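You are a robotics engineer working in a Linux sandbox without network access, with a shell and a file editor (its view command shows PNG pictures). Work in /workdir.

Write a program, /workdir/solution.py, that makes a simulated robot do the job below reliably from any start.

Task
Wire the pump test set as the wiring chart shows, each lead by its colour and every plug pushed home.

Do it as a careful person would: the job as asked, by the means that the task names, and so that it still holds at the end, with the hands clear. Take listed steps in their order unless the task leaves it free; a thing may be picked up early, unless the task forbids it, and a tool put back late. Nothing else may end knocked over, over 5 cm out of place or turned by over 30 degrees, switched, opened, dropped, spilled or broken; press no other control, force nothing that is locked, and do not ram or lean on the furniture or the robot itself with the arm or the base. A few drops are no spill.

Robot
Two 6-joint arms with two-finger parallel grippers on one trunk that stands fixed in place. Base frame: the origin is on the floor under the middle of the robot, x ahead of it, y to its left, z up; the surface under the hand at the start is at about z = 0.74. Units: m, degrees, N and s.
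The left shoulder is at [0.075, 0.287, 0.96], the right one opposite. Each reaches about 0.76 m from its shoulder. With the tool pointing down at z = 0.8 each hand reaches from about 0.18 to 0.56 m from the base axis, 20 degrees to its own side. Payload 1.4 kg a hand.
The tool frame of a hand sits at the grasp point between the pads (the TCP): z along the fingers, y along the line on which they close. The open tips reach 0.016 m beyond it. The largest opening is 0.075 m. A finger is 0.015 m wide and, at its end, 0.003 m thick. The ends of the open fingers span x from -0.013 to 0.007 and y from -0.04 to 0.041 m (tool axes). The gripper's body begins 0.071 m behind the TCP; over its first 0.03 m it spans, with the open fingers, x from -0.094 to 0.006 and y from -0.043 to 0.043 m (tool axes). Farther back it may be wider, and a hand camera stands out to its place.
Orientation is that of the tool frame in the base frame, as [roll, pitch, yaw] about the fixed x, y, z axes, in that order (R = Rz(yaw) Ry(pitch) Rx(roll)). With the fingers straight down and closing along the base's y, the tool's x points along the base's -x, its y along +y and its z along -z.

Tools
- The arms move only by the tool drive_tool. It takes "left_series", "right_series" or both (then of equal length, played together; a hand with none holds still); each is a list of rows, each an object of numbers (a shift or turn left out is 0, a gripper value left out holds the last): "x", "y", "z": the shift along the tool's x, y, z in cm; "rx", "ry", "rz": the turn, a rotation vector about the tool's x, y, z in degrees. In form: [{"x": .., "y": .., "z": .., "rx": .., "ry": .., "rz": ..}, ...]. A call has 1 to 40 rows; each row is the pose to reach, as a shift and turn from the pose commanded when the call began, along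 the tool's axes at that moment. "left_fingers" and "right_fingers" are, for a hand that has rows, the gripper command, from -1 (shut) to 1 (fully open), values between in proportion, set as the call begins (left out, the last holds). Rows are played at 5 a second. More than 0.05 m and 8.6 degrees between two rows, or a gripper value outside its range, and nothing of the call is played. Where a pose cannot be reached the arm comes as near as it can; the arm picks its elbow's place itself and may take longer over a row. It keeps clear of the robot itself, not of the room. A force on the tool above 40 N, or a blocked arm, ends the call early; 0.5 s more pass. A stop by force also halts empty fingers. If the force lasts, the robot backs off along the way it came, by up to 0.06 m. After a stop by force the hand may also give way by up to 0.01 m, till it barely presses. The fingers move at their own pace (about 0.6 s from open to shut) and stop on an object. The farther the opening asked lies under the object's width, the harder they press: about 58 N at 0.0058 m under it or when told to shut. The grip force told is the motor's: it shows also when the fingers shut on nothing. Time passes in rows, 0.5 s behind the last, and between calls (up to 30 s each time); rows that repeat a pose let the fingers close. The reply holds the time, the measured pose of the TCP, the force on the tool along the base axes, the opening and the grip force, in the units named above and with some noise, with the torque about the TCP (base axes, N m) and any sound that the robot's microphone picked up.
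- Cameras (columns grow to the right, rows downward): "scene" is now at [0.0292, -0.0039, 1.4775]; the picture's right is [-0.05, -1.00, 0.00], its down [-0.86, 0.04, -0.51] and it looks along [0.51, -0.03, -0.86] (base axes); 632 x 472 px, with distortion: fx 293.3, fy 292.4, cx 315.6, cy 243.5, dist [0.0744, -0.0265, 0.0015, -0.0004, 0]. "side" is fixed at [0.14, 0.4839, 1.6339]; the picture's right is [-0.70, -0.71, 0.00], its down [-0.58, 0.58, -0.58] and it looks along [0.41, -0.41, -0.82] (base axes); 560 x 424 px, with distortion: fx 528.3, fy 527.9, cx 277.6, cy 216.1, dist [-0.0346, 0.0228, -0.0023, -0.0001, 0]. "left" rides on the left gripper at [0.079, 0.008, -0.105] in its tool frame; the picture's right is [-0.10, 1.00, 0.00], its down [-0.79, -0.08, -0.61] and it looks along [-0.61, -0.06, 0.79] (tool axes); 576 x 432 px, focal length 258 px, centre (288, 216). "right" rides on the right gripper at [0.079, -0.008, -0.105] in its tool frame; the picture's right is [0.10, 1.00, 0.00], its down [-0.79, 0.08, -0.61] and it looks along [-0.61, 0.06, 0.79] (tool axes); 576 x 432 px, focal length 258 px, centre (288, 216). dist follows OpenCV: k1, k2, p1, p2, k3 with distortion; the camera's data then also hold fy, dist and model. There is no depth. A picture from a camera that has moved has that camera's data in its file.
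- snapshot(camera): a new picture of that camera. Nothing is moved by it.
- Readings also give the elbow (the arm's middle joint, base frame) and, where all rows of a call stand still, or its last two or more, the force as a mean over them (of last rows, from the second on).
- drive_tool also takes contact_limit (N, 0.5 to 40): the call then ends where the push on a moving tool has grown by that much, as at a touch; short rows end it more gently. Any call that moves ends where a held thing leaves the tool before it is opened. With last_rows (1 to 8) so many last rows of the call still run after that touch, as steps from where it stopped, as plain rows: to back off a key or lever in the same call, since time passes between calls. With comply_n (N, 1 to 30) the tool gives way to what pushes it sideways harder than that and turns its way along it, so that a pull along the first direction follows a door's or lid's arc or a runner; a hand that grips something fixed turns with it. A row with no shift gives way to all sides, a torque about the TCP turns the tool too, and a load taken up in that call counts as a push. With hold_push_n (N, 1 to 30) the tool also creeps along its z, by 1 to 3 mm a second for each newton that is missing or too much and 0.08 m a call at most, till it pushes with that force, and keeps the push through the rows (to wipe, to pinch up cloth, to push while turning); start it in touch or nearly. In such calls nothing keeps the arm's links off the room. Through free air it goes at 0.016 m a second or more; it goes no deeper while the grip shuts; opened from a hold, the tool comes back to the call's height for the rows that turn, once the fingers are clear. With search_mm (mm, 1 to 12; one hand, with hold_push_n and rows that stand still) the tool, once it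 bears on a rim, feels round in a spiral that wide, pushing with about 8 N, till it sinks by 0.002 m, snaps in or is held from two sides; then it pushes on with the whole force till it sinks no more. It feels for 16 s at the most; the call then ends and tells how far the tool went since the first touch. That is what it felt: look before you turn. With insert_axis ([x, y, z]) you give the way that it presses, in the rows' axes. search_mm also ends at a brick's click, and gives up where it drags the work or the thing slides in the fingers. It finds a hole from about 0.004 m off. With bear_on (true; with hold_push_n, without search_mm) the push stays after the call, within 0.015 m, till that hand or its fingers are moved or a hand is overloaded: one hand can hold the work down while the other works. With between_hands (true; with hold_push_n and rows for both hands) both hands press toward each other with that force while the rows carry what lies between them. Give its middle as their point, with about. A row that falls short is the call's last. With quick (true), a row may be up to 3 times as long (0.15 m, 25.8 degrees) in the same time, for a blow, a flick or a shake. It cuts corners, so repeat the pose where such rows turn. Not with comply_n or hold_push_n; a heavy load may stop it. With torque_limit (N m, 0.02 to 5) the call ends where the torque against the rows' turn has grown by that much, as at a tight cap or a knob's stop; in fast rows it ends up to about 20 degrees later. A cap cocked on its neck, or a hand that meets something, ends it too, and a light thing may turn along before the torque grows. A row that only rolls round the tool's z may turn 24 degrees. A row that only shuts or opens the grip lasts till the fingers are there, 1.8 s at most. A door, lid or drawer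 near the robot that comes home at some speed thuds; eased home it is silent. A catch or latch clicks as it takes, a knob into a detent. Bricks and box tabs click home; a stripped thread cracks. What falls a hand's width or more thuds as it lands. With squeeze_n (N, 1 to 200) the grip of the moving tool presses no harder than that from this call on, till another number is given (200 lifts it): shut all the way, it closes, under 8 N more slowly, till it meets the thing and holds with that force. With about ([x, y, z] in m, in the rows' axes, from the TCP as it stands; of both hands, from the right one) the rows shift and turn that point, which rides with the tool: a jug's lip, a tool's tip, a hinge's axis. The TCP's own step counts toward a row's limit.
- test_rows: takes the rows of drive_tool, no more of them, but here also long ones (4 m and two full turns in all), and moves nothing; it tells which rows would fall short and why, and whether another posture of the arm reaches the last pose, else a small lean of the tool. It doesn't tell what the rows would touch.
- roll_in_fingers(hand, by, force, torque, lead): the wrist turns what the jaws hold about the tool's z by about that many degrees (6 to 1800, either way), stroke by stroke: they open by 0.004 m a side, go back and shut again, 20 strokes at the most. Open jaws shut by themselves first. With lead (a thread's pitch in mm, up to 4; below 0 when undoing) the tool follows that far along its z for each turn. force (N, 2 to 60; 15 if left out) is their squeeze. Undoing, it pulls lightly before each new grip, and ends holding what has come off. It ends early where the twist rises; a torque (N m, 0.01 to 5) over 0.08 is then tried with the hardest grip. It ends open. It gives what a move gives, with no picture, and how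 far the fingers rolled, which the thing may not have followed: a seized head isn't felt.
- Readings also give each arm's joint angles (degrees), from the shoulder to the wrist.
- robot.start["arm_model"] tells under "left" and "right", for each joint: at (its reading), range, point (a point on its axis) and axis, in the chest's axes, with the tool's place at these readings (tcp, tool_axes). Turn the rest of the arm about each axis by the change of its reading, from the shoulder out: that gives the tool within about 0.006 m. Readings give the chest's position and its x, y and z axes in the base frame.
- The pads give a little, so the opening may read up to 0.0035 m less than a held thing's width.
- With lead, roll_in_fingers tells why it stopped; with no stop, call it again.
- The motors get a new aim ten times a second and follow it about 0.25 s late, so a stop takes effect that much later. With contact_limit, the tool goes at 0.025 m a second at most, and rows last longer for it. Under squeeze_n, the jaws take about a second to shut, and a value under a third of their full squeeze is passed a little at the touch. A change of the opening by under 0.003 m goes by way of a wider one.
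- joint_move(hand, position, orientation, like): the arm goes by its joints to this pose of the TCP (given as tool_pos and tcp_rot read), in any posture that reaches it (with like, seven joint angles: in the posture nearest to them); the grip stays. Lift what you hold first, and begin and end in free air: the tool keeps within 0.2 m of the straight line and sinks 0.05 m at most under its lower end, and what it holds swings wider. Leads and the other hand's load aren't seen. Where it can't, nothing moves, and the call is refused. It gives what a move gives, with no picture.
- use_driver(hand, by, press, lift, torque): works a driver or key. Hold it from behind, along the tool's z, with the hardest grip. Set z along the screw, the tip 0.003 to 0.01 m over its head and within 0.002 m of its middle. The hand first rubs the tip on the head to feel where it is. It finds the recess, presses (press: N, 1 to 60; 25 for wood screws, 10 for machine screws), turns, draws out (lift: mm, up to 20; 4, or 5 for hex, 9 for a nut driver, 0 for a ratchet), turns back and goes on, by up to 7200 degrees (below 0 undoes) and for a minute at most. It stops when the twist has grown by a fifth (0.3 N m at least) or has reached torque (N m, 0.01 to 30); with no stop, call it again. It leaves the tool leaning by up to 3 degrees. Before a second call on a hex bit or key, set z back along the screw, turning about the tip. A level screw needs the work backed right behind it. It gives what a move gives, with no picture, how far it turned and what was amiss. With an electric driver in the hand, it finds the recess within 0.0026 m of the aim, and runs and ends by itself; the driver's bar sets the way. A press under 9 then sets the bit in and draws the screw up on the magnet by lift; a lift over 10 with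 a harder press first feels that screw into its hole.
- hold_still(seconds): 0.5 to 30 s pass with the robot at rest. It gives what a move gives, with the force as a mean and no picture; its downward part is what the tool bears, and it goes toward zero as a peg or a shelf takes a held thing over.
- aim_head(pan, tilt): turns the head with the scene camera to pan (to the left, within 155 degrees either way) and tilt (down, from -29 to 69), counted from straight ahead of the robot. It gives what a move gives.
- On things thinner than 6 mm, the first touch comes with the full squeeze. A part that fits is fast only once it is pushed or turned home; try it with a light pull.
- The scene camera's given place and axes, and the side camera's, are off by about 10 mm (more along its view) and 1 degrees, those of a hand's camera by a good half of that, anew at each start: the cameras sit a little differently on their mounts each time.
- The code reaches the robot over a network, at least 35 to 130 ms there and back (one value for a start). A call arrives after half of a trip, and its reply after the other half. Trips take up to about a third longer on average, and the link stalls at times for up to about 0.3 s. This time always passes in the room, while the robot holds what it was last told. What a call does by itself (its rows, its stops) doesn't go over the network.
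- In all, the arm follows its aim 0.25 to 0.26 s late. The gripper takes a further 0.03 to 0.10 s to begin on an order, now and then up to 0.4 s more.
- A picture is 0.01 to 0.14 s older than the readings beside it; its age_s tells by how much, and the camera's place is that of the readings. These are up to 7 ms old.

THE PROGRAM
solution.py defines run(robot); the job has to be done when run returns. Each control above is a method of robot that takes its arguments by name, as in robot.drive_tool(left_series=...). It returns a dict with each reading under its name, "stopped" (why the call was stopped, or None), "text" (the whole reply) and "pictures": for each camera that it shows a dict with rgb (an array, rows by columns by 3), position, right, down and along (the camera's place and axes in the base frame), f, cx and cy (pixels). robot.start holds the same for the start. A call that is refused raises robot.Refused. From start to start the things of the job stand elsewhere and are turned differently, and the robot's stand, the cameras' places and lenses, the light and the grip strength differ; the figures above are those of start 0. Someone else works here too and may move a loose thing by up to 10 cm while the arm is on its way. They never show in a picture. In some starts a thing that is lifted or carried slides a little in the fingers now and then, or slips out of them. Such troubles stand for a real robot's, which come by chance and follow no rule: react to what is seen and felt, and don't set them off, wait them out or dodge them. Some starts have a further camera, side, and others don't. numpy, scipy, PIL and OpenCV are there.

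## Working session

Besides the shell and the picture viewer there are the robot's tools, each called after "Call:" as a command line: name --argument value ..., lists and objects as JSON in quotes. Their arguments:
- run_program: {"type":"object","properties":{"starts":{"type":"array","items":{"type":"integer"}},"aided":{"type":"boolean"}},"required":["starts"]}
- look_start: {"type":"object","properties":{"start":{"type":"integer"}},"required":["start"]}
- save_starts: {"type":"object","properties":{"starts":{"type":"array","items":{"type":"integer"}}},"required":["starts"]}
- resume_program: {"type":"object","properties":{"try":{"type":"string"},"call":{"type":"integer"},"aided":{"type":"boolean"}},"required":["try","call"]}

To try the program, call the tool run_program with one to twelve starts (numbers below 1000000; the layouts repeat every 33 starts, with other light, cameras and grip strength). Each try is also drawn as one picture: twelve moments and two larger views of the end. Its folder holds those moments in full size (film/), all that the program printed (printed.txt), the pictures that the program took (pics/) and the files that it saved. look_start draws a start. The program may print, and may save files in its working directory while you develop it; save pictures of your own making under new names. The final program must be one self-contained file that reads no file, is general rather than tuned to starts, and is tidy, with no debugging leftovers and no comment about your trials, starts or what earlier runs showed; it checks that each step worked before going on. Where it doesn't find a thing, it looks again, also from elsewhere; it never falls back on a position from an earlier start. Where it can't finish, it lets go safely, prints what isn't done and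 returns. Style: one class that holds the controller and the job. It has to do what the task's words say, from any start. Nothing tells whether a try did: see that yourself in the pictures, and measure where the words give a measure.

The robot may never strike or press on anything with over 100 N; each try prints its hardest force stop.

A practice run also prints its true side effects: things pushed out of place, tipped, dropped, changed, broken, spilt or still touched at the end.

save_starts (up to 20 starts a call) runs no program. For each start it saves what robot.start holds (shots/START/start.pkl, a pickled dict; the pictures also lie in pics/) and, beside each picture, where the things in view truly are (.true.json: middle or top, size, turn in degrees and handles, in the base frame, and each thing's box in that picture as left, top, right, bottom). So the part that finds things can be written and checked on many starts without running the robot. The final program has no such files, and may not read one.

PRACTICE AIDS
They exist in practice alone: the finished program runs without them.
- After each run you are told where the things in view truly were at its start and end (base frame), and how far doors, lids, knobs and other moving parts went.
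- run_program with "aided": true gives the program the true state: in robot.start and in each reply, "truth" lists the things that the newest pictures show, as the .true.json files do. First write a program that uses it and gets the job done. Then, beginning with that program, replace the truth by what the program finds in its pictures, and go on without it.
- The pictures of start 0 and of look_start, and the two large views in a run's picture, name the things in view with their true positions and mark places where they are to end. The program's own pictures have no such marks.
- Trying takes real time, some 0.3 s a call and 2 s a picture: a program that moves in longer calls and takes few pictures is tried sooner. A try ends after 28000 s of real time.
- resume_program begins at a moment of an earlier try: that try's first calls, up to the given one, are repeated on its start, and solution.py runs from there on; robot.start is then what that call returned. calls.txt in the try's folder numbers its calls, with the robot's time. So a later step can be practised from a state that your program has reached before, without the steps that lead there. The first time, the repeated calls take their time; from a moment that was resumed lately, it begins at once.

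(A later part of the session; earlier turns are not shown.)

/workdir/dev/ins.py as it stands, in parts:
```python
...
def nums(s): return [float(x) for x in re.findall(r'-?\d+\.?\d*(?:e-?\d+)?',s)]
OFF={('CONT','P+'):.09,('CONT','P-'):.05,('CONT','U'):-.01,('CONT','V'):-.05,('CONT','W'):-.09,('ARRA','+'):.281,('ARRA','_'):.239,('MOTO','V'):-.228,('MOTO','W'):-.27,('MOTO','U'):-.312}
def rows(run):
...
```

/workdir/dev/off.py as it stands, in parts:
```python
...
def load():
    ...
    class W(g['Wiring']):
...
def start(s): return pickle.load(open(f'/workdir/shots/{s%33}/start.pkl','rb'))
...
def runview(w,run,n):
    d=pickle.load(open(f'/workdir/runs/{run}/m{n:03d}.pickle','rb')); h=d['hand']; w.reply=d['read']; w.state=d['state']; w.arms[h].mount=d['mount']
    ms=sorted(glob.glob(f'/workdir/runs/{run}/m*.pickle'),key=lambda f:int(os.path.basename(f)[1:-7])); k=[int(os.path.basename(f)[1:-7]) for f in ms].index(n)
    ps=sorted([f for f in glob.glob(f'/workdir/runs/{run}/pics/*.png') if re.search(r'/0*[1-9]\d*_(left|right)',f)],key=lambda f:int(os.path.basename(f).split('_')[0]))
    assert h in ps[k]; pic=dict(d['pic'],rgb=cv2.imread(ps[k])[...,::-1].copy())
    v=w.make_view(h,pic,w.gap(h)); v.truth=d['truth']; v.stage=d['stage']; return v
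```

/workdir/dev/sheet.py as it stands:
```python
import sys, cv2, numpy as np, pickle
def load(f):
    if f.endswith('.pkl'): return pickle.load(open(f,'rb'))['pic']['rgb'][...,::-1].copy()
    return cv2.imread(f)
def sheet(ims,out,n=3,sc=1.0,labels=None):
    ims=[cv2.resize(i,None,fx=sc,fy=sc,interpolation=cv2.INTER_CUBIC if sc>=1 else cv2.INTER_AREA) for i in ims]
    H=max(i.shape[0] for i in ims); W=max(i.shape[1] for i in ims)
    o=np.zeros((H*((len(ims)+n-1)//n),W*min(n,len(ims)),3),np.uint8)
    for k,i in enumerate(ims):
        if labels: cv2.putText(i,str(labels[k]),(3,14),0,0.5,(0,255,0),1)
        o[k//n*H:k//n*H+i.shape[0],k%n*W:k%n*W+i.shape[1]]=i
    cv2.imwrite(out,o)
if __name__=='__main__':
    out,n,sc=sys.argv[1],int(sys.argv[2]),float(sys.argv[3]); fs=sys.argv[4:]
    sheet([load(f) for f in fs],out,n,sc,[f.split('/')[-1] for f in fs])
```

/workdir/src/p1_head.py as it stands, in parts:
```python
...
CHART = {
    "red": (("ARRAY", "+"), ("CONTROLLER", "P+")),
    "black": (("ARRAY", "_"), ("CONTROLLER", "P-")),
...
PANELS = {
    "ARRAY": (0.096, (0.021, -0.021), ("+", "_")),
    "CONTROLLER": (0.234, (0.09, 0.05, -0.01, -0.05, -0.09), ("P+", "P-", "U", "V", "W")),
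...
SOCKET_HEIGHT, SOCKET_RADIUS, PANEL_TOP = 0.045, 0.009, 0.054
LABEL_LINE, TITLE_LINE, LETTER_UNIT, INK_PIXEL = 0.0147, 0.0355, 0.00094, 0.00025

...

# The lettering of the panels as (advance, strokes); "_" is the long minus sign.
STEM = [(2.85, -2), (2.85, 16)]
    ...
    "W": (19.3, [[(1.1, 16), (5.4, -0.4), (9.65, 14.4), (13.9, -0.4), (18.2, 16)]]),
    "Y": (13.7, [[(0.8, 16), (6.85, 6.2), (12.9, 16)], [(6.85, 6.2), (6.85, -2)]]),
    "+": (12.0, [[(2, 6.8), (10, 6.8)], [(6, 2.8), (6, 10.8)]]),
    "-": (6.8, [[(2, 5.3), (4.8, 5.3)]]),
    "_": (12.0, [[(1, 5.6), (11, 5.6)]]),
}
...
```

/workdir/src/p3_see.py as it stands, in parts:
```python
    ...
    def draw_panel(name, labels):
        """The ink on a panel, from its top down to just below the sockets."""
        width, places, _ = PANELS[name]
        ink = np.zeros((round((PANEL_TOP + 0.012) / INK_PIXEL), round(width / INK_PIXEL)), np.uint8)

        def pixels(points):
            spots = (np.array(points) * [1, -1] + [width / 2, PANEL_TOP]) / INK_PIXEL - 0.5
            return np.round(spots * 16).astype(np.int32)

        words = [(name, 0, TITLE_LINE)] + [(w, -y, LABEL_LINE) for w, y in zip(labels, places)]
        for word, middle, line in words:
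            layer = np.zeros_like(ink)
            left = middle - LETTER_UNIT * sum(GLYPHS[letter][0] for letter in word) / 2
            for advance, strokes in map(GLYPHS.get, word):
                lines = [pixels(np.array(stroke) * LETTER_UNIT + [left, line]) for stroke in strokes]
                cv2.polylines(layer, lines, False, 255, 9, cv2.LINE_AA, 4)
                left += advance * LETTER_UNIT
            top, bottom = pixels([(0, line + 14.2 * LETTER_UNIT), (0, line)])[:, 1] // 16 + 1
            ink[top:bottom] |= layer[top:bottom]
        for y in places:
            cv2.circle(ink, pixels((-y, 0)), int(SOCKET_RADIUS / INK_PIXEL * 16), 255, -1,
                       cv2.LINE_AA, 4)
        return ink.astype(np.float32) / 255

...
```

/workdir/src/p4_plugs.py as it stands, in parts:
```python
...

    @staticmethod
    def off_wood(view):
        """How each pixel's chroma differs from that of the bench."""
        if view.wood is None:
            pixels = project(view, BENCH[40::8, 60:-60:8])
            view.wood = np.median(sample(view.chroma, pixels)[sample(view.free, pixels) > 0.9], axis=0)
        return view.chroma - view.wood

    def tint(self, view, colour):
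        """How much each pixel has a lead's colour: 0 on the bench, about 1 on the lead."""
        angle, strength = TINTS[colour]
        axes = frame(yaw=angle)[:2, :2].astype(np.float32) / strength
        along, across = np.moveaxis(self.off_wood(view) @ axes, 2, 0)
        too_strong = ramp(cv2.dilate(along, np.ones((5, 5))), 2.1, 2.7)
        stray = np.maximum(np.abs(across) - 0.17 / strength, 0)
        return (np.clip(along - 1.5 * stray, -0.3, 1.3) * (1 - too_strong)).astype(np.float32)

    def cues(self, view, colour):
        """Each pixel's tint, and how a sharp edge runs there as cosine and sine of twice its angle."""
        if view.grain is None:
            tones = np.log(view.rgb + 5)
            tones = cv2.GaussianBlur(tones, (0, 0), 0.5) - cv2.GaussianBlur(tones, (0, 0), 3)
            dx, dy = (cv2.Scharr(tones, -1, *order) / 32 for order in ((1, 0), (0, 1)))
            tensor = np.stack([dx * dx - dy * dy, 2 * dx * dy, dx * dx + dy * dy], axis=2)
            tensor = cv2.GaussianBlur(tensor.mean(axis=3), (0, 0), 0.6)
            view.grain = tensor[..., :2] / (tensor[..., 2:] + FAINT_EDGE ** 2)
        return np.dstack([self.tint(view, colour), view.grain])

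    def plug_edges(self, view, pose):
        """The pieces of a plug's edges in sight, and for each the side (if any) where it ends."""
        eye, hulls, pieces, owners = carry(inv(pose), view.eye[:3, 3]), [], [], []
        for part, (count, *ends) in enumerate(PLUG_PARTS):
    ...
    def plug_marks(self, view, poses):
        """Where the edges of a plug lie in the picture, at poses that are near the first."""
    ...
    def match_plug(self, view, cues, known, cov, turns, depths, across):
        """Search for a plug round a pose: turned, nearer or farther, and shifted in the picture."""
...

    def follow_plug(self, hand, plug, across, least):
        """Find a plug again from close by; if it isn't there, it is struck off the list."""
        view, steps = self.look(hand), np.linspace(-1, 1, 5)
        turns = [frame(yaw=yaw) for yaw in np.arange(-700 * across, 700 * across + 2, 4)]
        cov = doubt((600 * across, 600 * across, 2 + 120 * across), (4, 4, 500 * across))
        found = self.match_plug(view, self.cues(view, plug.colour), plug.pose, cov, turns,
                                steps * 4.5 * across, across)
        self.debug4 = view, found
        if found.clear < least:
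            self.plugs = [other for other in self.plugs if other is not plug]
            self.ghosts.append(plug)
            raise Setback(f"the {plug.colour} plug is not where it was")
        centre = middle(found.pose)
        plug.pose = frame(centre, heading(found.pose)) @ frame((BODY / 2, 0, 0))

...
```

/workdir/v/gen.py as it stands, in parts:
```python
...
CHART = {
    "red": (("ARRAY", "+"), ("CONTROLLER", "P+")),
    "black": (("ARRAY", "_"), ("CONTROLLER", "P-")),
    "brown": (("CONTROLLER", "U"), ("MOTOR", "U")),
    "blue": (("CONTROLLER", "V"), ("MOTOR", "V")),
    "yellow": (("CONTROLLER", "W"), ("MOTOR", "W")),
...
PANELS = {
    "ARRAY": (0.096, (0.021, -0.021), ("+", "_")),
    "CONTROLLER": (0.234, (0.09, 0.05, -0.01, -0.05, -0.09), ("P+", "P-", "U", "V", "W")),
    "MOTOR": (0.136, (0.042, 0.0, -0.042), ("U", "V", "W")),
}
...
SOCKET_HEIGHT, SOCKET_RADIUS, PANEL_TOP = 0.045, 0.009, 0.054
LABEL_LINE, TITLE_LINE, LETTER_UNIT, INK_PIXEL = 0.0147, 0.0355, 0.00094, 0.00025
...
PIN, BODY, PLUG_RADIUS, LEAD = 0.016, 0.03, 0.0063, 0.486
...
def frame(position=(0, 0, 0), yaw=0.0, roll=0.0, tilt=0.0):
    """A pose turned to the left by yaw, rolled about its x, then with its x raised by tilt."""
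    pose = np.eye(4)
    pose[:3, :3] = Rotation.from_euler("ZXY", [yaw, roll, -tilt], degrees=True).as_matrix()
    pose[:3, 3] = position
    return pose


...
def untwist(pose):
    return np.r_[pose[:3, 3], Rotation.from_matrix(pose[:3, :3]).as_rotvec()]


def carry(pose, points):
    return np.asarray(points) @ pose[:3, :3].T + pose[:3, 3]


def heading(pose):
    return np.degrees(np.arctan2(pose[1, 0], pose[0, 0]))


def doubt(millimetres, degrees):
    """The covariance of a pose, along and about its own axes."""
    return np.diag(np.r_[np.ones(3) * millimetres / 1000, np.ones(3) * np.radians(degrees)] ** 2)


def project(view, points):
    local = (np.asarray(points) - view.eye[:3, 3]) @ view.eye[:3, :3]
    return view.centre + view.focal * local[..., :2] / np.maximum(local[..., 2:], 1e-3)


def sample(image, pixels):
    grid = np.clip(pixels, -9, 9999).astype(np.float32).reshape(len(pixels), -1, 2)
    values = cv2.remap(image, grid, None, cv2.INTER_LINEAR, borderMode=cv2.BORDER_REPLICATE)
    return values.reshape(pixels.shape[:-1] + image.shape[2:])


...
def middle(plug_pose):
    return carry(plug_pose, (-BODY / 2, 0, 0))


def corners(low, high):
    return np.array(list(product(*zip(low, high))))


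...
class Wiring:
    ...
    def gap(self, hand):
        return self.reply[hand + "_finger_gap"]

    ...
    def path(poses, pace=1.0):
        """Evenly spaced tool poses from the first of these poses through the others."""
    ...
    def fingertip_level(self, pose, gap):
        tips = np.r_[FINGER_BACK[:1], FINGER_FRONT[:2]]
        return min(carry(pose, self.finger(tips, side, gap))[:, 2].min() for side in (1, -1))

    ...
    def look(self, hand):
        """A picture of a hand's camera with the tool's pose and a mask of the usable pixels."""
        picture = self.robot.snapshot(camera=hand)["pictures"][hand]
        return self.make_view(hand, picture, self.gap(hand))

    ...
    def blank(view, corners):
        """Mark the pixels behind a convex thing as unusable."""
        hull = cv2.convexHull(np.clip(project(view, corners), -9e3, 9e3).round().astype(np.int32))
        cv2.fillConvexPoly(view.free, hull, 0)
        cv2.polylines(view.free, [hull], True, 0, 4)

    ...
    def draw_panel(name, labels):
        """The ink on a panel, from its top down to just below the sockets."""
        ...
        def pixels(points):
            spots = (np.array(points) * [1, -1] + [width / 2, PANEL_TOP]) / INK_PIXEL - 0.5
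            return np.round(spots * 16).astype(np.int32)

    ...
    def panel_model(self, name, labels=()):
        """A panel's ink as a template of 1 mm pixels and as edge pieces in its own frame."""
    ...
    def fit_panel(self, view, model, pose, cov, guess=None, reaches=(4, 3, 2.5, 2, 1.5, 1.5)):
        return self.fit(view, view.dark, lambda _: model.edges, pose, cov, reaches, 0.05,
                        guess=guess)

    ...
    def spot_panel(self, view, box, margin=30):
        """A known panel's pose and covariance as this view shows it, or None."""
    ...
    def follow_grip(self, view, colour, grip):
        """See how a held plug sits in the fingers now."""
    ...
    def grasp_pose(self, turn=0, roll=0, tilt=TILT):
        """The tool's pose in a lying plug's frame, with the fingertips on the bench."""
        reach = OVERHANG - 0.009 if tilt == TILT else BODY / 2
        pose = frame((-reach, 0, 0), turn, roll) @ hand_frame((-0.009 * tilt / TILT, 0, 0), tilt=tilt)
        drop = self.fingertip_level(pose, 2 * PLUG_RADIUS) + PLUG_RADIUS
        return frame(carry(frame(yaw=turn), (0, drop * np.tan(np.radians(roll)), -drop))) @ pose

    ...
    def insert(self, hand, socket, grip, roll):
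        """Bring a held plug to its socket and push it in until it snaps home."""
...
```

View /workdir/v/a.png

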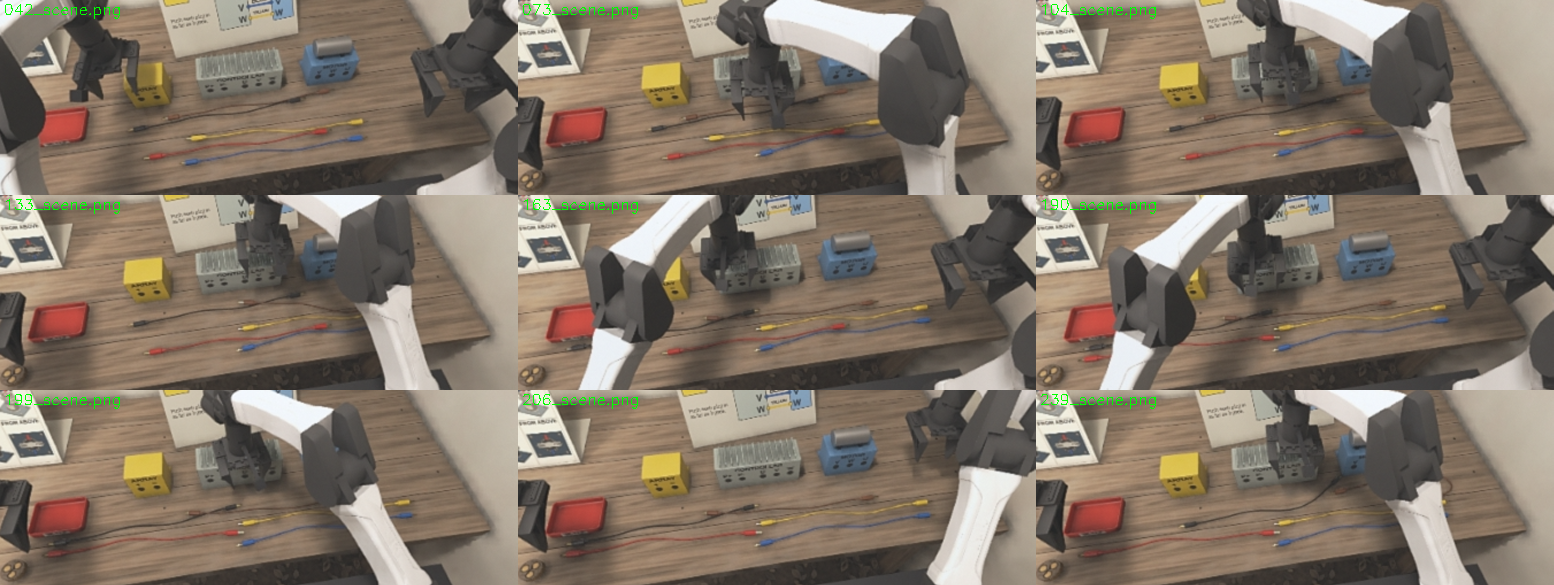

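```bash
cd /workdir; python3 - <<'E'
import pickle,glob
prev=None
for n in sorted(int(f.split('/m')[-1][:-7]) for f in glob.glob('runs/022_start1/m*.pickle')):
    if n>235: break
    d=pickle.load(open(f'runs/022_start1/m{n:03d}.pickle','rb'))
    if n>150: print(n,d['stage'],[(t['name'][:3],[round(c*1000) for c in t['centre']]) for t in d['truth'] or [] if t['name'] in('brown plug','black plug')])
E
```

```text
160 survey [('bla', [401, 452, 746]), ('bla', [435, -2, 747]), ('bro', [433, 108, 747]), ('bro', [412, -347, 746])]
162 survey [('bla', [401, 452, 746]), ('bla', [435, -2, 747]), ('bro', [433, 108, 747]), ('bro', [412, -347, 746])]
167 brown [('bla', [401, 452, 746]), ('bla', [435, -2, 747]), ('bro', [433, 108, 747]), ('bro', [412, -347, 746])]
170 survey [('bla', [401, 452, 746]), ('bla', [435, -2, 747]), ('bro', [433, 108, 747]), ('bro', [412, -347, 746])]
174 brown [('bla', [401, 452, 746]), ('bla', [435, -2, 747]), ('bro', [433, 108, 747]), ('bro', [412, -347, 746])]
177 survey [('bla', [401, 452, 746]), ('bla', [435, -2, 747]), ('bro', [433, 108, 747]), ('bro', [412, -347, 746])]
181 brown [('bla', [401, 452, 746]), ('bla', [435, -2, 747]), ('bro', [433, 108, 747]), ('bro', [412, -347, 746])]
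184 brown [('bla', [401, 452, 746]), ('bla', [435, -2, 747]), ('bro', [433, 108, 747]), ('bro', [412, -347, 746])]
191 brown [('bla', [401, 452, 746]), ('bla', [435, -2, 747]), ('bro', [433, 108, 747]), ('bro', [412, -347, 746])]
204 survey [('bla', [413, 218, 746]), ('bla', [496, -216, 746]), ('bro', [455, -215, 746]), ('bro', [389, -489, 747])]
206 survey [('bla', [413, 218, 746]), ('bla', [496, -216, 746]), ('bro', [455, -215, 746]), ('bro', [389, -489, 747])]
208 survey [('bla', [413, 218, 746]), ('bla', [496, -216, 746]), ('bro', [455, -215, 746]), ('bro', [389, -489, 747])]
213 black [('bla', [413, 218, 746]), ('bla', [496, -216, 746]), ('bro', [455, -215, 746]), ('bro', [389, -489, 747])]
216 survey [('bla', [413, 218, 746]), ('bla', [496, -216, 746]), ('bro', [455, -215, 746]), ('bro', [389, -489, 747])]
218 survey [('bla', [413, 218, 746]), ('bla', [496, -216, 746]), ('bro', [455, -215, 746]), ('bro', [389, -489, 747])]
221 survey [('bla', [413, 218, 746]), ('bla', [496, -216, 746]), ('bro', [455, -215, 746]), ('bro', [389, -489, 747])]
226 black [('bla', [413, 218, 746]), ('bla', [496, -216, 746]), ('bro', [455, -215, 746]), ('bro', [389, -489, 747])]
229 survey [('bla', [413, 218, 746]), ('bla', [496, -216, 746]), ('bro', [455, -215, 746]), ('bro', [389, -489, 747])]
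231 survey [('bla', [413, 218, 746]), ('bla', [496, -216, 746]), ('bro', [455, -215, 746]), ('bro', [389, -489, 747])]
235 black [('bla', [413, 218, 746]), ('bla', [496, -216, 746]), ('bro', [455, -215, 746]), ('bro', [389, -489, 747])]
```

```bash
cd /workdir; cat > dev/c2.py <<'E'
import sys; sys.path.insert(0,'dev')
from off import *
g=load(); globals().update({k:v for k,v in g.items() if k[0]!='_'})
LAB={'ARRAY':['+','_'],'CONTROLLER':['P+','P-','U','V','W'],'MOTOR':['V','W','U']}
np.set_printoptions(precision=1,suppress=True)
acc={n:[] for n in LAB}
for run in ('022_start0','022_start1','022_start2','022_start3'):
    w=W(start(int(run.split('start')[1]))); w.boxes={n:w.panel_model(n,LAB[n]) for n in LAB}
    ms=sorted(int(f.split('/m')[-1][:-7]) for f in glob.glob(f'runs/{run}/m*.pickle'))
    for n in [m for m in ms if 10<m<60]:
        v=runview(w,run,n); P={}
        if v.stage!='survey': continue
        for name,box in w.boxes.items():
            f=w.spot_panel(v,box)
            if f:
                P[name]=f
                if norm(f[0][:3,3]-v.eye[:3,3])<.3:
                    y,z=np.meshgrid(PANELS[name][0]/2-(np.arange(round(PANELS[name][0]/INK_PIXEL))+.5)*INK_PIXEL,PANEL_TOP-(np.arange(round((PANEL_TOP+.012)/INK_PIXEL))+.5)*INK_PIXEL)
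                    px=project(v,carry(f[0],np.stack([0*y,y,z],2))); im=sample(v.dark,px); acc[name].append((im-np.median(im),sample(v.free,px)))
        for name in P:
            if name!='CONTROLLER' and 'CONTROLLER' in P:
                d=inv(P['CONTROLLER'][0])@P[name][0]; print(run[-1],n,name,d[:3,3]*1000,np.degrees(untwist(d)[3:]),'sd',np.degrees(np.sqrt(np.diag(P[name][1])[3:])),np.degrees(np.sqrt(np.diag(P['CONTROLLER'][1])[3:])))
ims=[]
for name in LAB:
    m=sum(a*b for a,b in acc[name])/(sum(b for a,b in acc[name])+1e-6); ink=w.draw_panel(name,LAB[name]); print(name,len(acc[name]))
    im=cv2.cvtColor(np.clip(220-m*220,0,255).astype(np.uint8),cv2.COLOR_GRAY2BGR); sc=1.6; im=cv2.resize(im,None,fx=sc,fy=sc)
    cs=cv2.findContours((cv2.resize(ink,None,fx=sc,fy=sc)>.5).astype(np.uint8),cv2.RETR_LIST,cv2.CHAIN_APPROX_NONE)[0]; cv2.drawContours(im,cs,-1,(0,0,255),1); ims.append(im)
cv2.imwrite('v/a.png',np.vstack([np.hstack([ims[0],ims[2]])[:,:1484],ims[1][:,:1484]]))
E
python3 dev/c2.py
```

```text
0 12 ARRAY [ -0.3 259.3   0.4] [-0.3  0.3 -0.2] sd [0.6 0.6 0.8] [0.1 0.2 0.1]
0 12 MOTOR [   0.  -269.5    0.1] [-0.1 -0.   0.1] sd [0.3 0.3 0.2] [0.1 0.2 0.1]
0 14 ARRAY [ -2.4 259.8   2.2] [0.4 1.5 0.7] sd [0.4 0.5 0.4] [0.5 1.  0.6]
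0 14 MOTOR [   1.6 -269.9   -1.6] [0.4 1.3 0.6] sd [0.3 0.4 0.4] [0.5 1.  0.6]
0 16 MOTOR [   2.5 -268.9   -1.8] [-0.4 -1.6 -0.4] sd [0.6 1.2 0.8] [0.2 0.4 0.3]
0 20 MOTOR [   0.7 -269.5   -1.1] [-0.1  0.3  0. ] sd [0.2 0.3 0.2] [0.2 0.2 0.1]
0 23 ARRAY [  0.  259.9  -0.2] [0.1 0.4 0.3] sd [0.3 0.3 0.3] [0.2 0.2 0.1]
0 27 ARRAY [ -0.7 260.4   0.7] [0.  2.2 0.2] sd [1.2 1.7 1.7] [0.2 0.3 0.2]
0 31 ARRAY [ -2.9 260.8   4.8] [ 0.8 -0.8  0.7] sd [0.4 0.4 0.4] [0.3 0.2 0.2]
0 55 ARRAY [ -0.  259.8   0.2] [-0.   0.4  0.3] sd [0.3 0.3 0.3] [0.1 0.3 0.1]
0 58 MOTOR [   0.2 -270.    -0.3] [0.1 0.2 0.1] sd [0.2 0.2 0.2] [0.1 0.2 0.1]
1 12 MOTOR [   0.1 -269.8    0.1] [-0.2 -0.2 -0.1] sd [0.3 0.3 0.2] [0.1 0.2 0.1]
1 16 MOTOR [   0.9 -269.8   -0.7] [-0.1  0.3 -0.1] sd [0.3 0.5 0.5] [0.2 0.3 0.2]
1 20 MOTOR [   0.1 -270.     0. ] [-0.1  0.2  0. ] sd [0.3 0.3 0.3] [0.2 0.2 0.1]
1 23 ARRAY [ -0.2 259.7   0.5] [0.5 0.2 0.5] sd [0.3 0.3 0.3] [0.2 0.2 0.1]
1 27 ARRAY [ -0.9 260.3   0.4] [0.1 1.4 0.4] sd [1.4 1.6 1.7] [0.2 0.3 0.2]
1 31 ARRAY [ -2.5 260.7   4.7] [ 0.9 -0.7  0.6] sd [0.4 0.4 0.4] [0.2 0.2 0.2]
1 57 ARRAY [  1.7 261.5  -1.7] [-0.   0.7  0.3] sd [0.5 0.6 0.6] [0.2 0.4 0.3]
1 57 MOTOR [  -0.3 -269.6    0.6] [-0.2 -0.2 -0. ] sd [0.3 0.4 0.4] [0.2 0.4 0.3]
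2 12 ARRAY [  1.6 263.1  -2.5] [ 0.   0.6 -0. ] sd [0.4 0.4 0.4] [0.1 0.2 0.1]
2 12 MOTOR [  -0.1 -269.6    0.5] [-0.3 -0.2  0. ] sd [0.3 0.3 0.3] [0.1 0.2 0.1]
2 16 MOTOR [   0.6 -269.8   -0.3] [-0.4 -1.  -0.3] sd [0.5 0.7 0.6] [0.2 0.4 0.3]
2 20 MOTOR [   0.5 -269.7   -0.9] [-0.1  0.2  0. ] sd [0.2 0.3 0.2] [0.2 0.2 0.1]
2 23 ARRAY [ -0.3 259.4   0.5] [0.9 0.1 0.9] sd [0.4 0.3 0.3] [0.2 0.2 0.1]
2 27 ARRAY [ -2.7 260.    2.5] [ 0.6 -1.3  1.1] sd [0.4 0.8 0.8] [0.2 0.3 0.2]
2 31 ARRAY [ -2.6 260.1   4.5] [ 0.8 -0.9  0.8] sd [0.4 0.4 0.4] [0.3 0.2 0.2]
2 57 ARRAY [ -0.4 259.6   0.6] [0.9 0.3 1.4] sd [0.4 0.5 0.5] [0.2 0.5 0.3]
2 57 MOTOR [   0.3 -269.7   -0.4] [-0.1  0.1  0.1] sd [0.3 0.4 0.3] [0.2 0.5 0.3]
3 12 MOTOR [   0.4 -270.1   -0.6] [0.  0.1 0.1] sd [0.2 0.2 0.2] [0.1 0.2 0.1]
3 16 MOTOR [   1.5 -269.4   -1.2] [-0.2 -0.2 -0.1] sd [0.4 0.6 0.5] [0.2 0.3 0.3]
3 20 MOTOR [   0.7 -269.6   -0.9] [-0.1  0.2  0. ] sd [0.2 0.3 0.3] [0.2 0.2 0.1]
3 23 ARRAY [ -0.4 259.4   0.5] [0.6 0.2 0.8] sd [0.3 0.3 0.4] [0.2 0.2 0.1]
3 27 ARRAY [ -4.  260.1   3.9] [ 0.7 -1.4  1.5] sd [0.4 0.7 0.8] [0.2 0.3 0.2]
3 31 ARRAY [ -3.4 261.    5.4] [ 0.9 -0.8  0.7] sd [0.4 0.4 0.4] [0.2 0.2 0.2]
3 54 ARRAY [  0.3 260.7  -0.5] [-0.2  0.5 -0. ] sd [0.4 0.3 0.3] [0.2 0.3 0.2]
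3 54 MOTOR [   0.8 -271.    -0.9] [-0.2 -0.1 -0. ] sd [0.4 0.4 0.4] [0.2 0.3 0.2]
3 56 MOTOR [   0.4 -270.2   -0.5] [-0. -0. -0.] sd [0.3 0.2 0.2] [0.1 0.2 0.1]
ARRAY 4
CONTROLLER 12
MOTOR 4
```

View /workdir/v/a.png

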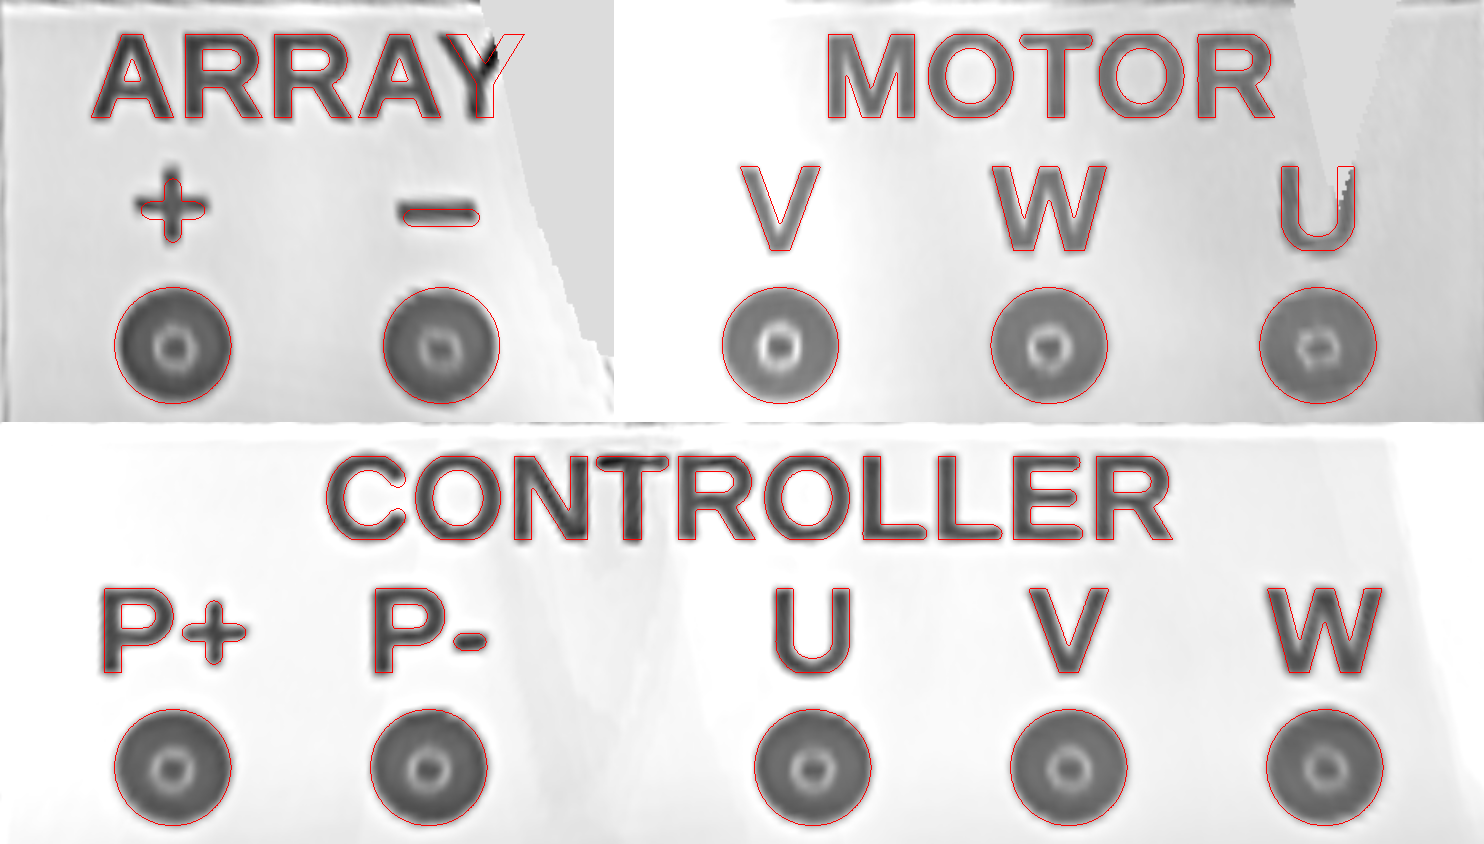

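```bash
cd /workdir; python3 - <<'E'
p='src/p1_head.py'; s=open(p).read()
s=s.replace('''"Y": (13.7, [[(0.8, 16), (6.85, 6.2), (12.9, 16)], [(6.85, 6.2), (6.85, -2)]]),''','''"Y": (11.8, [[(-1.1, 16), (4.95, 6.2), (11, 16)], [(4.95, 6.2), (4.95, -2)]]),''')
s=s.replace('''"_": (12.0, [[(1, 5.6), (11, 5.6)]]),''','''"*": (12.0, [[(1.6, 7.5), (10.4, 7.5)], [(6, 3.1), (6, 11.9)]]),
    "_": (12.0, [[(1, 6.5), (11, 6.5)]]),''')
s=s.replace('("ARRAY", "+")','("ARRAY", "*")').replace('(0.021, -0.021), ("+", "_")','(0.021, -0.021), ("*", "_")')
s=s.replace('"_" is the long minus sign.','"*" and "_" are a lone plus and minus.')
open(p,'w').write(s)
E
sed -i "s/'ARRAY':\['+','_'\]/'ARRAY':['*','_']/; s/10<m<60/10<m<200/" dev/c2.py; sed -i "s/('ARRA','+'):.281/('ARRA','+'):.281,('ARRA','*'):.281/" dev/ins.py; python3 dev/c2.py | grep ARRAY | cut -c1-70 | head -24; python3 -c "
import cv2; cv2.imwrite('/workdir/v/a.png',cv2.imread('/workdir/v/a.png')[:422,:620])"
```

```text
0 12 ARRAY [  1.1 262.5  -1.7] [0.2 0.5 0.1] sd [0.6 0.6 0.8] [0.1 0.2
0 14 ARRAY [ -5.  256.5   4.5] [0.8 0.5 0.9] sd [0.4 0.5 0.4] [0.5 1. 
0 23 ARRAY [ -2.4 257.2   3.8] [ 0.4 -0.5  0.2] sd [0.3 0.3 0.3] [0.2 
0 27 ARRAY [ -0.1 260.3   0.1] [-0.1  0.5 -0.1] sd [1.2 1.6 1.5] [0.2 
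0 31 ARRAY [ -2.7 260.7   4.4] [-0.4 -0.7 -0.3] sd [0.4 0.3 0.4] [0.3 
0 55 ARRAY [ -2.5 256.8   3.4] [ 0.4 -0.6  0.3] sd [0.3 0.3 0.3] [0.1 
0 60 ARRAY [ -4.9 256.5   4.2] [0.8 0.4 0.9] sd [0.4 0.5 0.4] [0.4 1. 
0 69 ARRAY [ -2.3 257.2   3.7] [ 0.4 -0.6  0.2] sd [0.3 0.3 0.3] [0.2 
0 73 ARRAY [ -0.  260.   -0.2] [-0.4  0.4 -0.3] sd [1.1 1.5 1.5] [0.2 
0 133 ARRAY [ -2.7 255.9   3.5] [ 0.4 -0.5  0.3] sd [0.4 0.4 0.3] [0.2
0 159 ARRAY [ -2.8 257.2   3.2] [ 0.6 -0.9  0.4] sd [0.3 0.4 0.4] [0.2
0 185 ARRAY [ -2.9 256.8   2.8] [ 0.4 -0.7  0.4] sd [0.4 0.5 0.5] [0.2
1 23 ARRAY [ -2.5 257.1   4. ] [ 0.4 -0.6  0.2] sd [0.3 0.3 0.3] [0.2 
1 31 ARRAY [ -2.3 260.6   4.4] [-0.3 -0.6 -0.4] sd [0.4 0.3 0.4] [0.2 
1 57 ARRAY [ -4.  255.6   3.6] [ 0.5 -0.9  0.3] sd [0.4 0.6 0.6] [0.2 
1 84 ARRAY [ -3.  255.7   3.5] [ 0.6 -0.7  0.2] sd [0.4 0.5 0.5] [0.2 
1 110 ARRAY [ -0.9 257.8   1.4] [ 0.5 -0.3  0.2] sd [0.5 0.4 0.4] [0.1
1 137 ARRAY [ -2.2 257.1   3.4] [ 0.3 -0.6  0.2] sd [0.3 0.3 0.3] [0.2
1 162 ARRAY [ -2.4 256.9   3.3] [ 0.3 -0.5  0.2] sd [0.3 0.3 0.3] [0.2
1 170 ARRAY [ -2.1 255.7   2.8] [ 0.5 -0.5  0.2] sd [0.4 0.3 0.3] [0.1
2 12 ARRAY [  1.3 262.5  -2. ] [0.3 0.3 0.1] sd [0.4 0.4 0.4] [0.1 0.2
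2 23 ARRAY [ -2.3 257.2   3.6] [ 0.4 -0.6  0.2] sd [0.3 0.3 0.3] [0.2 
2 27 ARRAY [ -3.9 260.2   3.5] [-0.5 -1.6 -0.6] sd [0.4 0.7 0.8] [0.2 
2 31 ARRAY [ -2.  260.    3.5] [-0.4 -0.7 -0.2] sd [0.4 0.4 0.4] [0.3 
```

View /workdir/v/a.png

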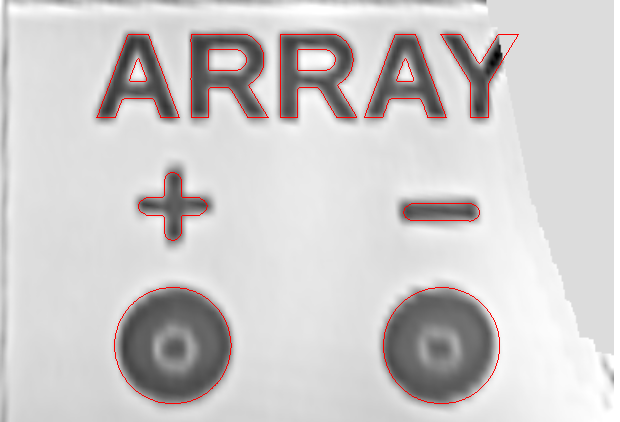

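```bash
cd /workdir; cat > dev/c3.py <<'E'
import sys; sys.path.insert(0,'dev')
from off import *
g=load(); globals().update({k:v for k,v in g.items() if k[0]!='_'})
LAB={'ARRAY':['*','_'],'CONTROLLER':['P+','P-','U','V','W'],'MOTOR':['V','W','U']}
np.set_printoptions(precision=2,suppress=True)
acc=[]; name='ARRAY'
for run in ('022_start0','022_start1','022_start2','022_start3'):
    w=W(start(int(run.split('start')[1]))); w.boxes={n:w.panel_model(n,LAB[n]) for n in LAB}
    ms=sorted(int(f.split('/m')[-1][:-7]) for f in glob.glob(f'runs/{run}/m*.pickle'))
    for n in [m for m in ms if m<200]:
        v=runview(w,run,n)
        if v.hand!='left' or n<10 or v.stage!='survey': continue
        c=w.spot_panel(v,w.boxes['CONTROLLER']); a=w.spot_panel(v,w.boxes['ARRAY'])
        if not c or not a or c[1][4,4]>np.radians(.3)**2: continue
        P=c[0]@frame((0,.26,0))
        y,z=np.meshgrid(PANELS[name][0]/2-(np.arange(round(PANELS[name][0]/INK_PIXEL))+.5)*INK_PIXEL,PANEL_TOP-(np.arange(round((PANEL_TOP+.012)/INK_PIXEL))+.5)*INK_PIXEL)
        px=project(v,carry(P,np.stack([0*y,y,z],2))); im=sample(v.dark,px); im=np.clip((im-np.median(im))/1.,0,1).astype(np.float32); fr=sample(v.free,px)
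        ink=cv2.GaussianBlur(w.draw_panel(name,LAB[name]),(0,0),2); out=[]
        for (x0,x1,y0,y1) in ((60,160,170,262),(225,325,170,262),(75,140,100,160),(245,305,110,155),(52,118,14,80),(112,170,14,80),(168,226,14,80),(226,280,14,80),(280,330,14,80)):
            big=cv2.copyMakeBorder(im,8,8,8,8,cv2.BORDER_REPLICATE); sc=cv2.matchTemplate(big[y0:y1+16,x0:x1+16],ink[y0:y1,x0:x1],cv2.TM_CCOEFF_NORMED); sc=cv2.resize(sc,None,fx=5,fy=5,interpolation=cv2.INTER_CUBIC)
            out.append((np.array(cv2.minMaxLoc(sc)[3])-42)/5*.25*[1,-1] if fr[y0:y1,x0:x1].mean()>.9 else [np.nan]*2)
        out=np.array(out); acc.append(out-np.nanmean(out[:2],0))
print(len(acc)); print(np.nanmedian(acc,0).T); print(np.nanstd(acc,0).T)
E
python3 dev/c3.py 2>&1 | tail -6
```

```text
17
[[ 0.02 -0.02 -0.2   0.   -0.93 -0.45 -0.15  0.3   0.57]
 [ 0.    0.    0.38  0.3   0.32  0.25  0.25  0.3   0.  ]]
[[0.05 0.05 0.08 0.11 0.13 0.08 0.11 0.15 0.1 ]
 [0.06 0.06 0.11 0.08 0.14 0.13 0.12 0.11 0.12]]
```

```bash
cd /workdir; python3 - <<'E'
p='src/p1_head.py'; s=open(p).read()
s=s.replace('''"*": (12.0, [[(1.6, 7.5), (10.4, 7.5)], [(6, 3.1), (6, 11.9)]]),
    "_": (12.0, [[(1, 6.5), (11, 6.5)]]),''','''"*": (12.4, [[(1.6, 7.7), (10.4, 7.7)], [(6, 3.3), (6, 12.1)]]),
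    "_": (12.0, [[(1, 6.65), (11, 6.65)]]),''')
s=s.replace('''LABEL_LINE, TITLE_LINE, LETTER_UNIT, INK_PIXEL = 0.0147, 0.0355, 0.00094, 0.00025''','''LABEL_LINE, TITLE_LINE, INK_PIXEL = 0.0147, 0.0355, 0.00025
LETTER_UNITS = {"ARRAY": 0.000965, "CONTROLLER": 0.00094, "MOTOR": 0.00094}''')
open(p,'w').write(s)
p='src/p3_see.py'; s=open(p).read()
s=s.replace("width, places, _ = PANELS[name]\n        ink","(width, places, _), unit = PANELS[name], LETTER_UNITS[name]\n        ink").replace("LETTER_UNIT *","unit *").replace("* LETTER_UNIT ","* unit ").replace("* LETTER_UNIT)","* unit)").replace("* LETTER_UNIT\n","* unit\n")
open(p,'w').write(s)
E
grep -n "unit\|LETTER" src/p3_see.py; python3 dev/c3.py 2>&1 | tail -5 | head -3; sed -i "s/10<m<200/10<m<60/" dev/c2.py;  python3 dev/c2.py | grep ARRAY | cut -c1-50 | head -14
```

```text
130:        (width, places, _), unit = PANELS[name], LETTER_UNITS[name]
140:            left = middle - unit * sum(GLYPHS[letter][0] for letter in word) / 2
142:                lines = [pixels(np.array(stroke) * unit + [left, line]) for stroke in strokes]
144:                left += advance * unit
145:            top, bottom = pixels([(0, line + 14.2 * unit), (0, line)])[:, 1] // 16 + 1
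17
[[ 0.02 -0.02  0.    0.   -0.2  -0.1  -0.15 -0.13 -0.15]
 [ 0.    0.   -0.05  0.    0.12 -0.02 -0.02  0.08 -0.25]]
0 12 ARRAY [  0.9 262.1  -1.5] [ 0.2 -0.   0. ] sd
0 14 ARRAY [ -2.8 259.3   2.5] [0.4 0.8 0.4] sd [0
0 23 ARRAY [ -0.3 259.6   0.3] [-0.  -0.1 -0. ] sd
0 27 ARRAY [  0.  260.3   0. ] [ 0.1 -0.5  0.2] sd
0 31 ARRAY [ -0.1 260.    0.1] [-0.2 -0.1 -0.1] sd
0 55 ARRAY [ -0.2 259.6   0.3] [-0.  -0.2 -0.1] sd
1 23 ARRAY [ -0.4 259.5   0.7] [-0.  -0.2 -0.1] sd
1 31 ARRAY [ -0.  259.9   0.4] [-0.1 -0.1 -0.2] sd
1 57 ARRAY [ -1.1 258.6   0.8] [ 0.  -0.3 -0.2] sd
2 12 ARRAY [  1.3 262.5  -2. ] [ 0.1 -0.   0. ] sd
2 23 ARRAY [ -0.1 259.6   0.1] [-0.1 -0.1 -0.1] sd
2 27 ARRAY [  0.7 259.6  -0.5] [-0.3 -0.4 -0.4] sd
2 31 ARRAY [  0.6 259.2  -0.4] [-0.2 -0.1 -0.1] sd
2 57 ARRAY [ -0.3 259.7   0.3] [ 0.1 -0.1  0. ] sd
```

```bash
cd /workdir; cat > dev/c4.py <<'E'
import sys; sys.path.insert(0,'dev')
from off import *; from ins import rows,nums
g=load(); globals().update({k:v for k,v in g.items() if k[0]!='_'}); w=W(start(0)); G=w.grasp_pose()
LAB={'ARRAY':['*','_'],'CONTROLLER':['P+','P-','U','V','W'],'MOTOR':['V','W','U']}
data=[]
for run in sys.argv[1:]:
    w=W(start(int(run.split('start')[1]))); w.boxes={n:w.panel_model(n,LAB[n]) for n in LAB}
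    for r in rows(run):
        if r['k']!=1: continue
        n=int(r['see'][0]); v=runview(w,run,n); box=[b for k,b in w.boxes.items() if k[:4]==r['nm'][:4]][0]
        pan=r['pan']; P=frame(np.array(pan[1:4])/1000,pan[4],0,pan[5]); free=v.free.copy()
        w.blank(v,carry(v.tool@inv(G),corners((-0.05,-0.007,-0.007),(0.004,0.007,0.007))))
        P,_,share=w.fit_panel(v,box,P,doubt(5,3),reaches=(6,4,3,2,1.5,1.5)); v.free=free
        t=min([t for t in v.truth if t['name'].startswith(r['col']+' plug')],key=lambda t:norm(t['centre']-v.tool[:3,3]))
        o={'CONT':0,'ARRA':.26,'MOTO':-.27}[r['nm'][:4]]; c=r['sock'].copy(); c[1]=o+min((.01,-.04,-.09),key=lambda c:abs(c+o-pan[2]/1000))
        v.true_in=carry(G@inv(v.tool)@P,np.array(t['centre'])-c)*1000+[15,0,0]; v.col=r['col']; v.nm=r['nm']; v.n=n; v.run=run; v.t=t; v.P=P; v.rgb=v.rgb.astype(np.uint8); v.dark=None; data.append(v)
pickle.dump(data,open('v/inhand.pkl','wb'))
E
python3 dev/c4.py 022_start0 022_start1 022_start2 022_start3; cat > dev/c5.py <<'E'
import sys; sys.path.insert(0,'dev')
from off import *
g=load(); globals().update({k:v for k,v in g.items() if k[0]!='_'}); w=W(start(0)); G=w.grasp_pose()
np.set_printoptions(precision=1,suppress=True)
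data=pickle.load(open('v/inhand.pkl','rb'))
for v in data: v.rgb=v.rgb.astype(np.float32)
print('true',np.mean([v.true_in for v in data],0),np.std([v.true_in for v in data],0))
base=g['PLUG_PARTS']
for R in map(float,sys.argv[1:]):
    g['PLUG_PARTS']=((8,(0,R),(-BODY,R)),)+base[1:]; E=[]
    for v in data:
        grip=w.follow_grip(v,v.col,inv(G)); f=w.debug4[1]; tr=(inv(v.P)@v.tool@grip)
        E.append(np.r_[carry(G,middle(grip))*1000+[15,0,0]-v.true_in,f.sharp*10,np.degrees(np.arcsin(tr[2,0]))-(v.t['tilt']-90)])
    E=np.array(E); print(R,E.mean(0),E.std(0),*[(c[:3],E[[v.col==c for v in data],0].mean().round(1)) for c in CHART])
E
python3 dev/c5.py 0.0068 0.0065 0.0063
```

```text
true [-3.3 -0.7 -1. ] [3.4 0.8 1. ]
0.0068 [ 1.6  0.6 -1.4  4.8 -0.9] [2.7 0.8 1.3 0.6 2. ] ('red', np.float64(1.8)) ('bla', np.float64(0.3)) ('bro', np.float64(1.6)) ('blu', np.float64(0.9)) ('yel', np.float64(2.5))
0.0065 [ 1.4  0.6 -1.4  4.8 -0.9] [2.8 0.8 1.5 0.6 2.4] ('red', np.float64(2.2)) ('bla', np.float64(-0.2)) ('bro', np.float64(1.1)) ('blu', np.float64(1.2)) ('yel', np.float64(1.8))
0.0063 [ 1.3  0.6 -1.2  4.8 -0.5] [2.5 0.8 1.4 0.7 2.4] ('red', np.float64(1.8)) ('bla', np.float64(0.4)) ('bro', np.float64(0.4)) ('blu', np.float64(0.9)) ('yel', np.float64(2.1))
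```

```bash
cd /workdir; python3 - <<'E'
p='src/p4_plugs.py'; s=open(p).read()
a=s.index("    def follow_plug(")
s=s[:a]+'''    @staticmethod
    def level(view, pose, plane):
        """Slide a seen plug along the line of sight, which tells little, toward a plane that it lies in."""
        point = carry(pose, (-0.022, 0, 0))
        sight, height = point - view.eye[:3, 3], carry(inv(plane), point)[2]
        return frame(-sight * np.clip(height, -0.0035, 0.0035) / (sight @ plane[:3, 2])) @ pose

    def follow_plug(self, hand, plug, across, landed=False):
        """Find a lying plug again from close by; gives how clearly it shows."""
        view, steps = self.look(hand), np.linspace(-1, 1, 5)
        turns = [frame(yaw=yaw) for yaw in np.arange(-700 * across, 700 * across + 2, 4)]
        cov = doubt((600 * across, 600 * across, 2 + 120 * across), (4, 4, 500 * across))
        self.blank_leads(view, plug.colour)
        found = self.match_plug(view, self.cues(view, plug.colour), plug.pose, cov, turns,
                                steps * 4.5 * across, across)
        self.debug4 = view, found
        if found.clear > FAINT:
            tips = self.fingertip_level(view.tool, self.gap(hand))
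            pose = self.level(view, found.pose, frame((0, 0, tips + PLUG_RADIUS))) if landed else found.pose
            plug.pose = frame(middle(pose), heading(pose)) @ frame((BODY / 2, 0, 0))
        return found.clear

    def follow_grip(self, view, colour, grip):
        """See how a held plug sits in the fingers now."""
        turns = [frame(tilt=tilt) for tilt in range(-16, 17, 4)]
        found = self.match_plug(view, self.cues(view, colour), view.tool @ grip,
                                doubt((3, 0.4, 2), (2, 3.5, 1.2)), turns, (-0.05, 0, 0.05), 0.008)
        self.debug4 = view, found
        plane = view.tool @ inv(self.grasp_pose()) @ frame((0, 0, -0.001))
        return inv(view.tool) @ self.level(view, found.pose, plane) if found.sharp > 0.3 else grip
'''
open(p,'w').write(s)
E
cat > dev/c5.py <<'E'
import sys; sys.path.insert(0,'dev')
from off import *
g=load(); globals().update({k:v for k,v in g.items() if k[0]!='_'}); w=W(start(0)); G=w.grasp_pose()
np.set_printoptions(precision=1,suppress=True)
data=pickle.load(open('v/inhand.pkl','rb')); E=[]; ims=[]
for v in data:
    v.rgb=v.rgb.astype(np.float32); grip=inv(G)
    for _ in range(2): grip=w.follow_grip(v,v.col,grip)
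    f=w.debug4[1]; tr=(inv(v.P)@v.tool@grip); T=inv(v.P)@v.tool@inv(G)
    ty=np.radians(heading(T)); p=np.radians(v.t['tilt']-90); tip=carry(T,v.true_in/1000-[.015,0,0])+.031*np.array([np.cos(p)*np.cos(ty),np.cos(p)*np.sin(ty),np.sin(p)])
    E.append(np.r_[(carry(tr,(PIN,0,0))-tip)*1000,f.sharp*10,np.degrees(np.arcsin(tr[2,0])-p),heading(tr)-heading(T)])
    m=w.plug_marks(v,f.pose[None]); px=m.pixels[0]; lo=np.array([250 if v.hand=='left' else 240,120]); lo=(px.mean(0)-[28,32]).astype(int); sc=3.4
    z=cv2.resize(np.clip((v.rgb[lo[1]:lo[1]+72,lo[0]:lo[0]+56,::-1]/255)**.7*300,0,255).astype(np.uint8),None,fx=sc,fy=sc,interpolation=cv2.INTER_CUBIC)
    for q in px: cv2.circle(z,tuple(((q-lo+.5)*sc).astype(int).tolist()),0,(0,255,0),-1)
    cv2.putText(z,str(E[-1][[0,1,2,4]]),(0,238),0,.4,(255,255,0)); ims.append(z)
E=np.array(E); print(E.mean(0),E.std(0)); print('ray miss',(E[:,2]+.31*E[:,0]).mean().round(1),(E[:,2]+.31*E[:,0]).std().round(1))
for c in CHART: k=[v.col==c for v in data]; print(c,E[k].mean(0),E[k].std(0))
o=np.argsort(-np.abs(E[:,2])); sheet([ims[i] for i in o[:16]],'v/a.png',8)
E
python3 dev/c5.py
```

```text
[-2.1  0.5 -0.8  4.8 -1.4 -0.2] [2.2 0.9 1.6 0.6 2.4 0.5]
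ray miss -1.5 1.7
red [-2.   1.  -0.5  4.9 -1.8 -0.3] [1.4 1.  0.8 0.5 1.5 0.2]
black [-2.  -0.1 -1.4  4.3 -2.1 -0.5] [2.3 0.7 3.3 0.7 5.  0.6]
brown [-3.1  0.3 -1.4  4.8 -2.   0. ] [1.7 1.1 1.  0.3 0.6 0.7]
blue [-2.2  0.3 -0.9  4.7 -0.7 -0.1] [1.2 0.6 0.7 0.6 1.  0.5]
yellow [-1.7  0.5 -0.4  5.  -0.4  0.1] [3.4 0.6 1.1 0.4 1.  0.5]
```

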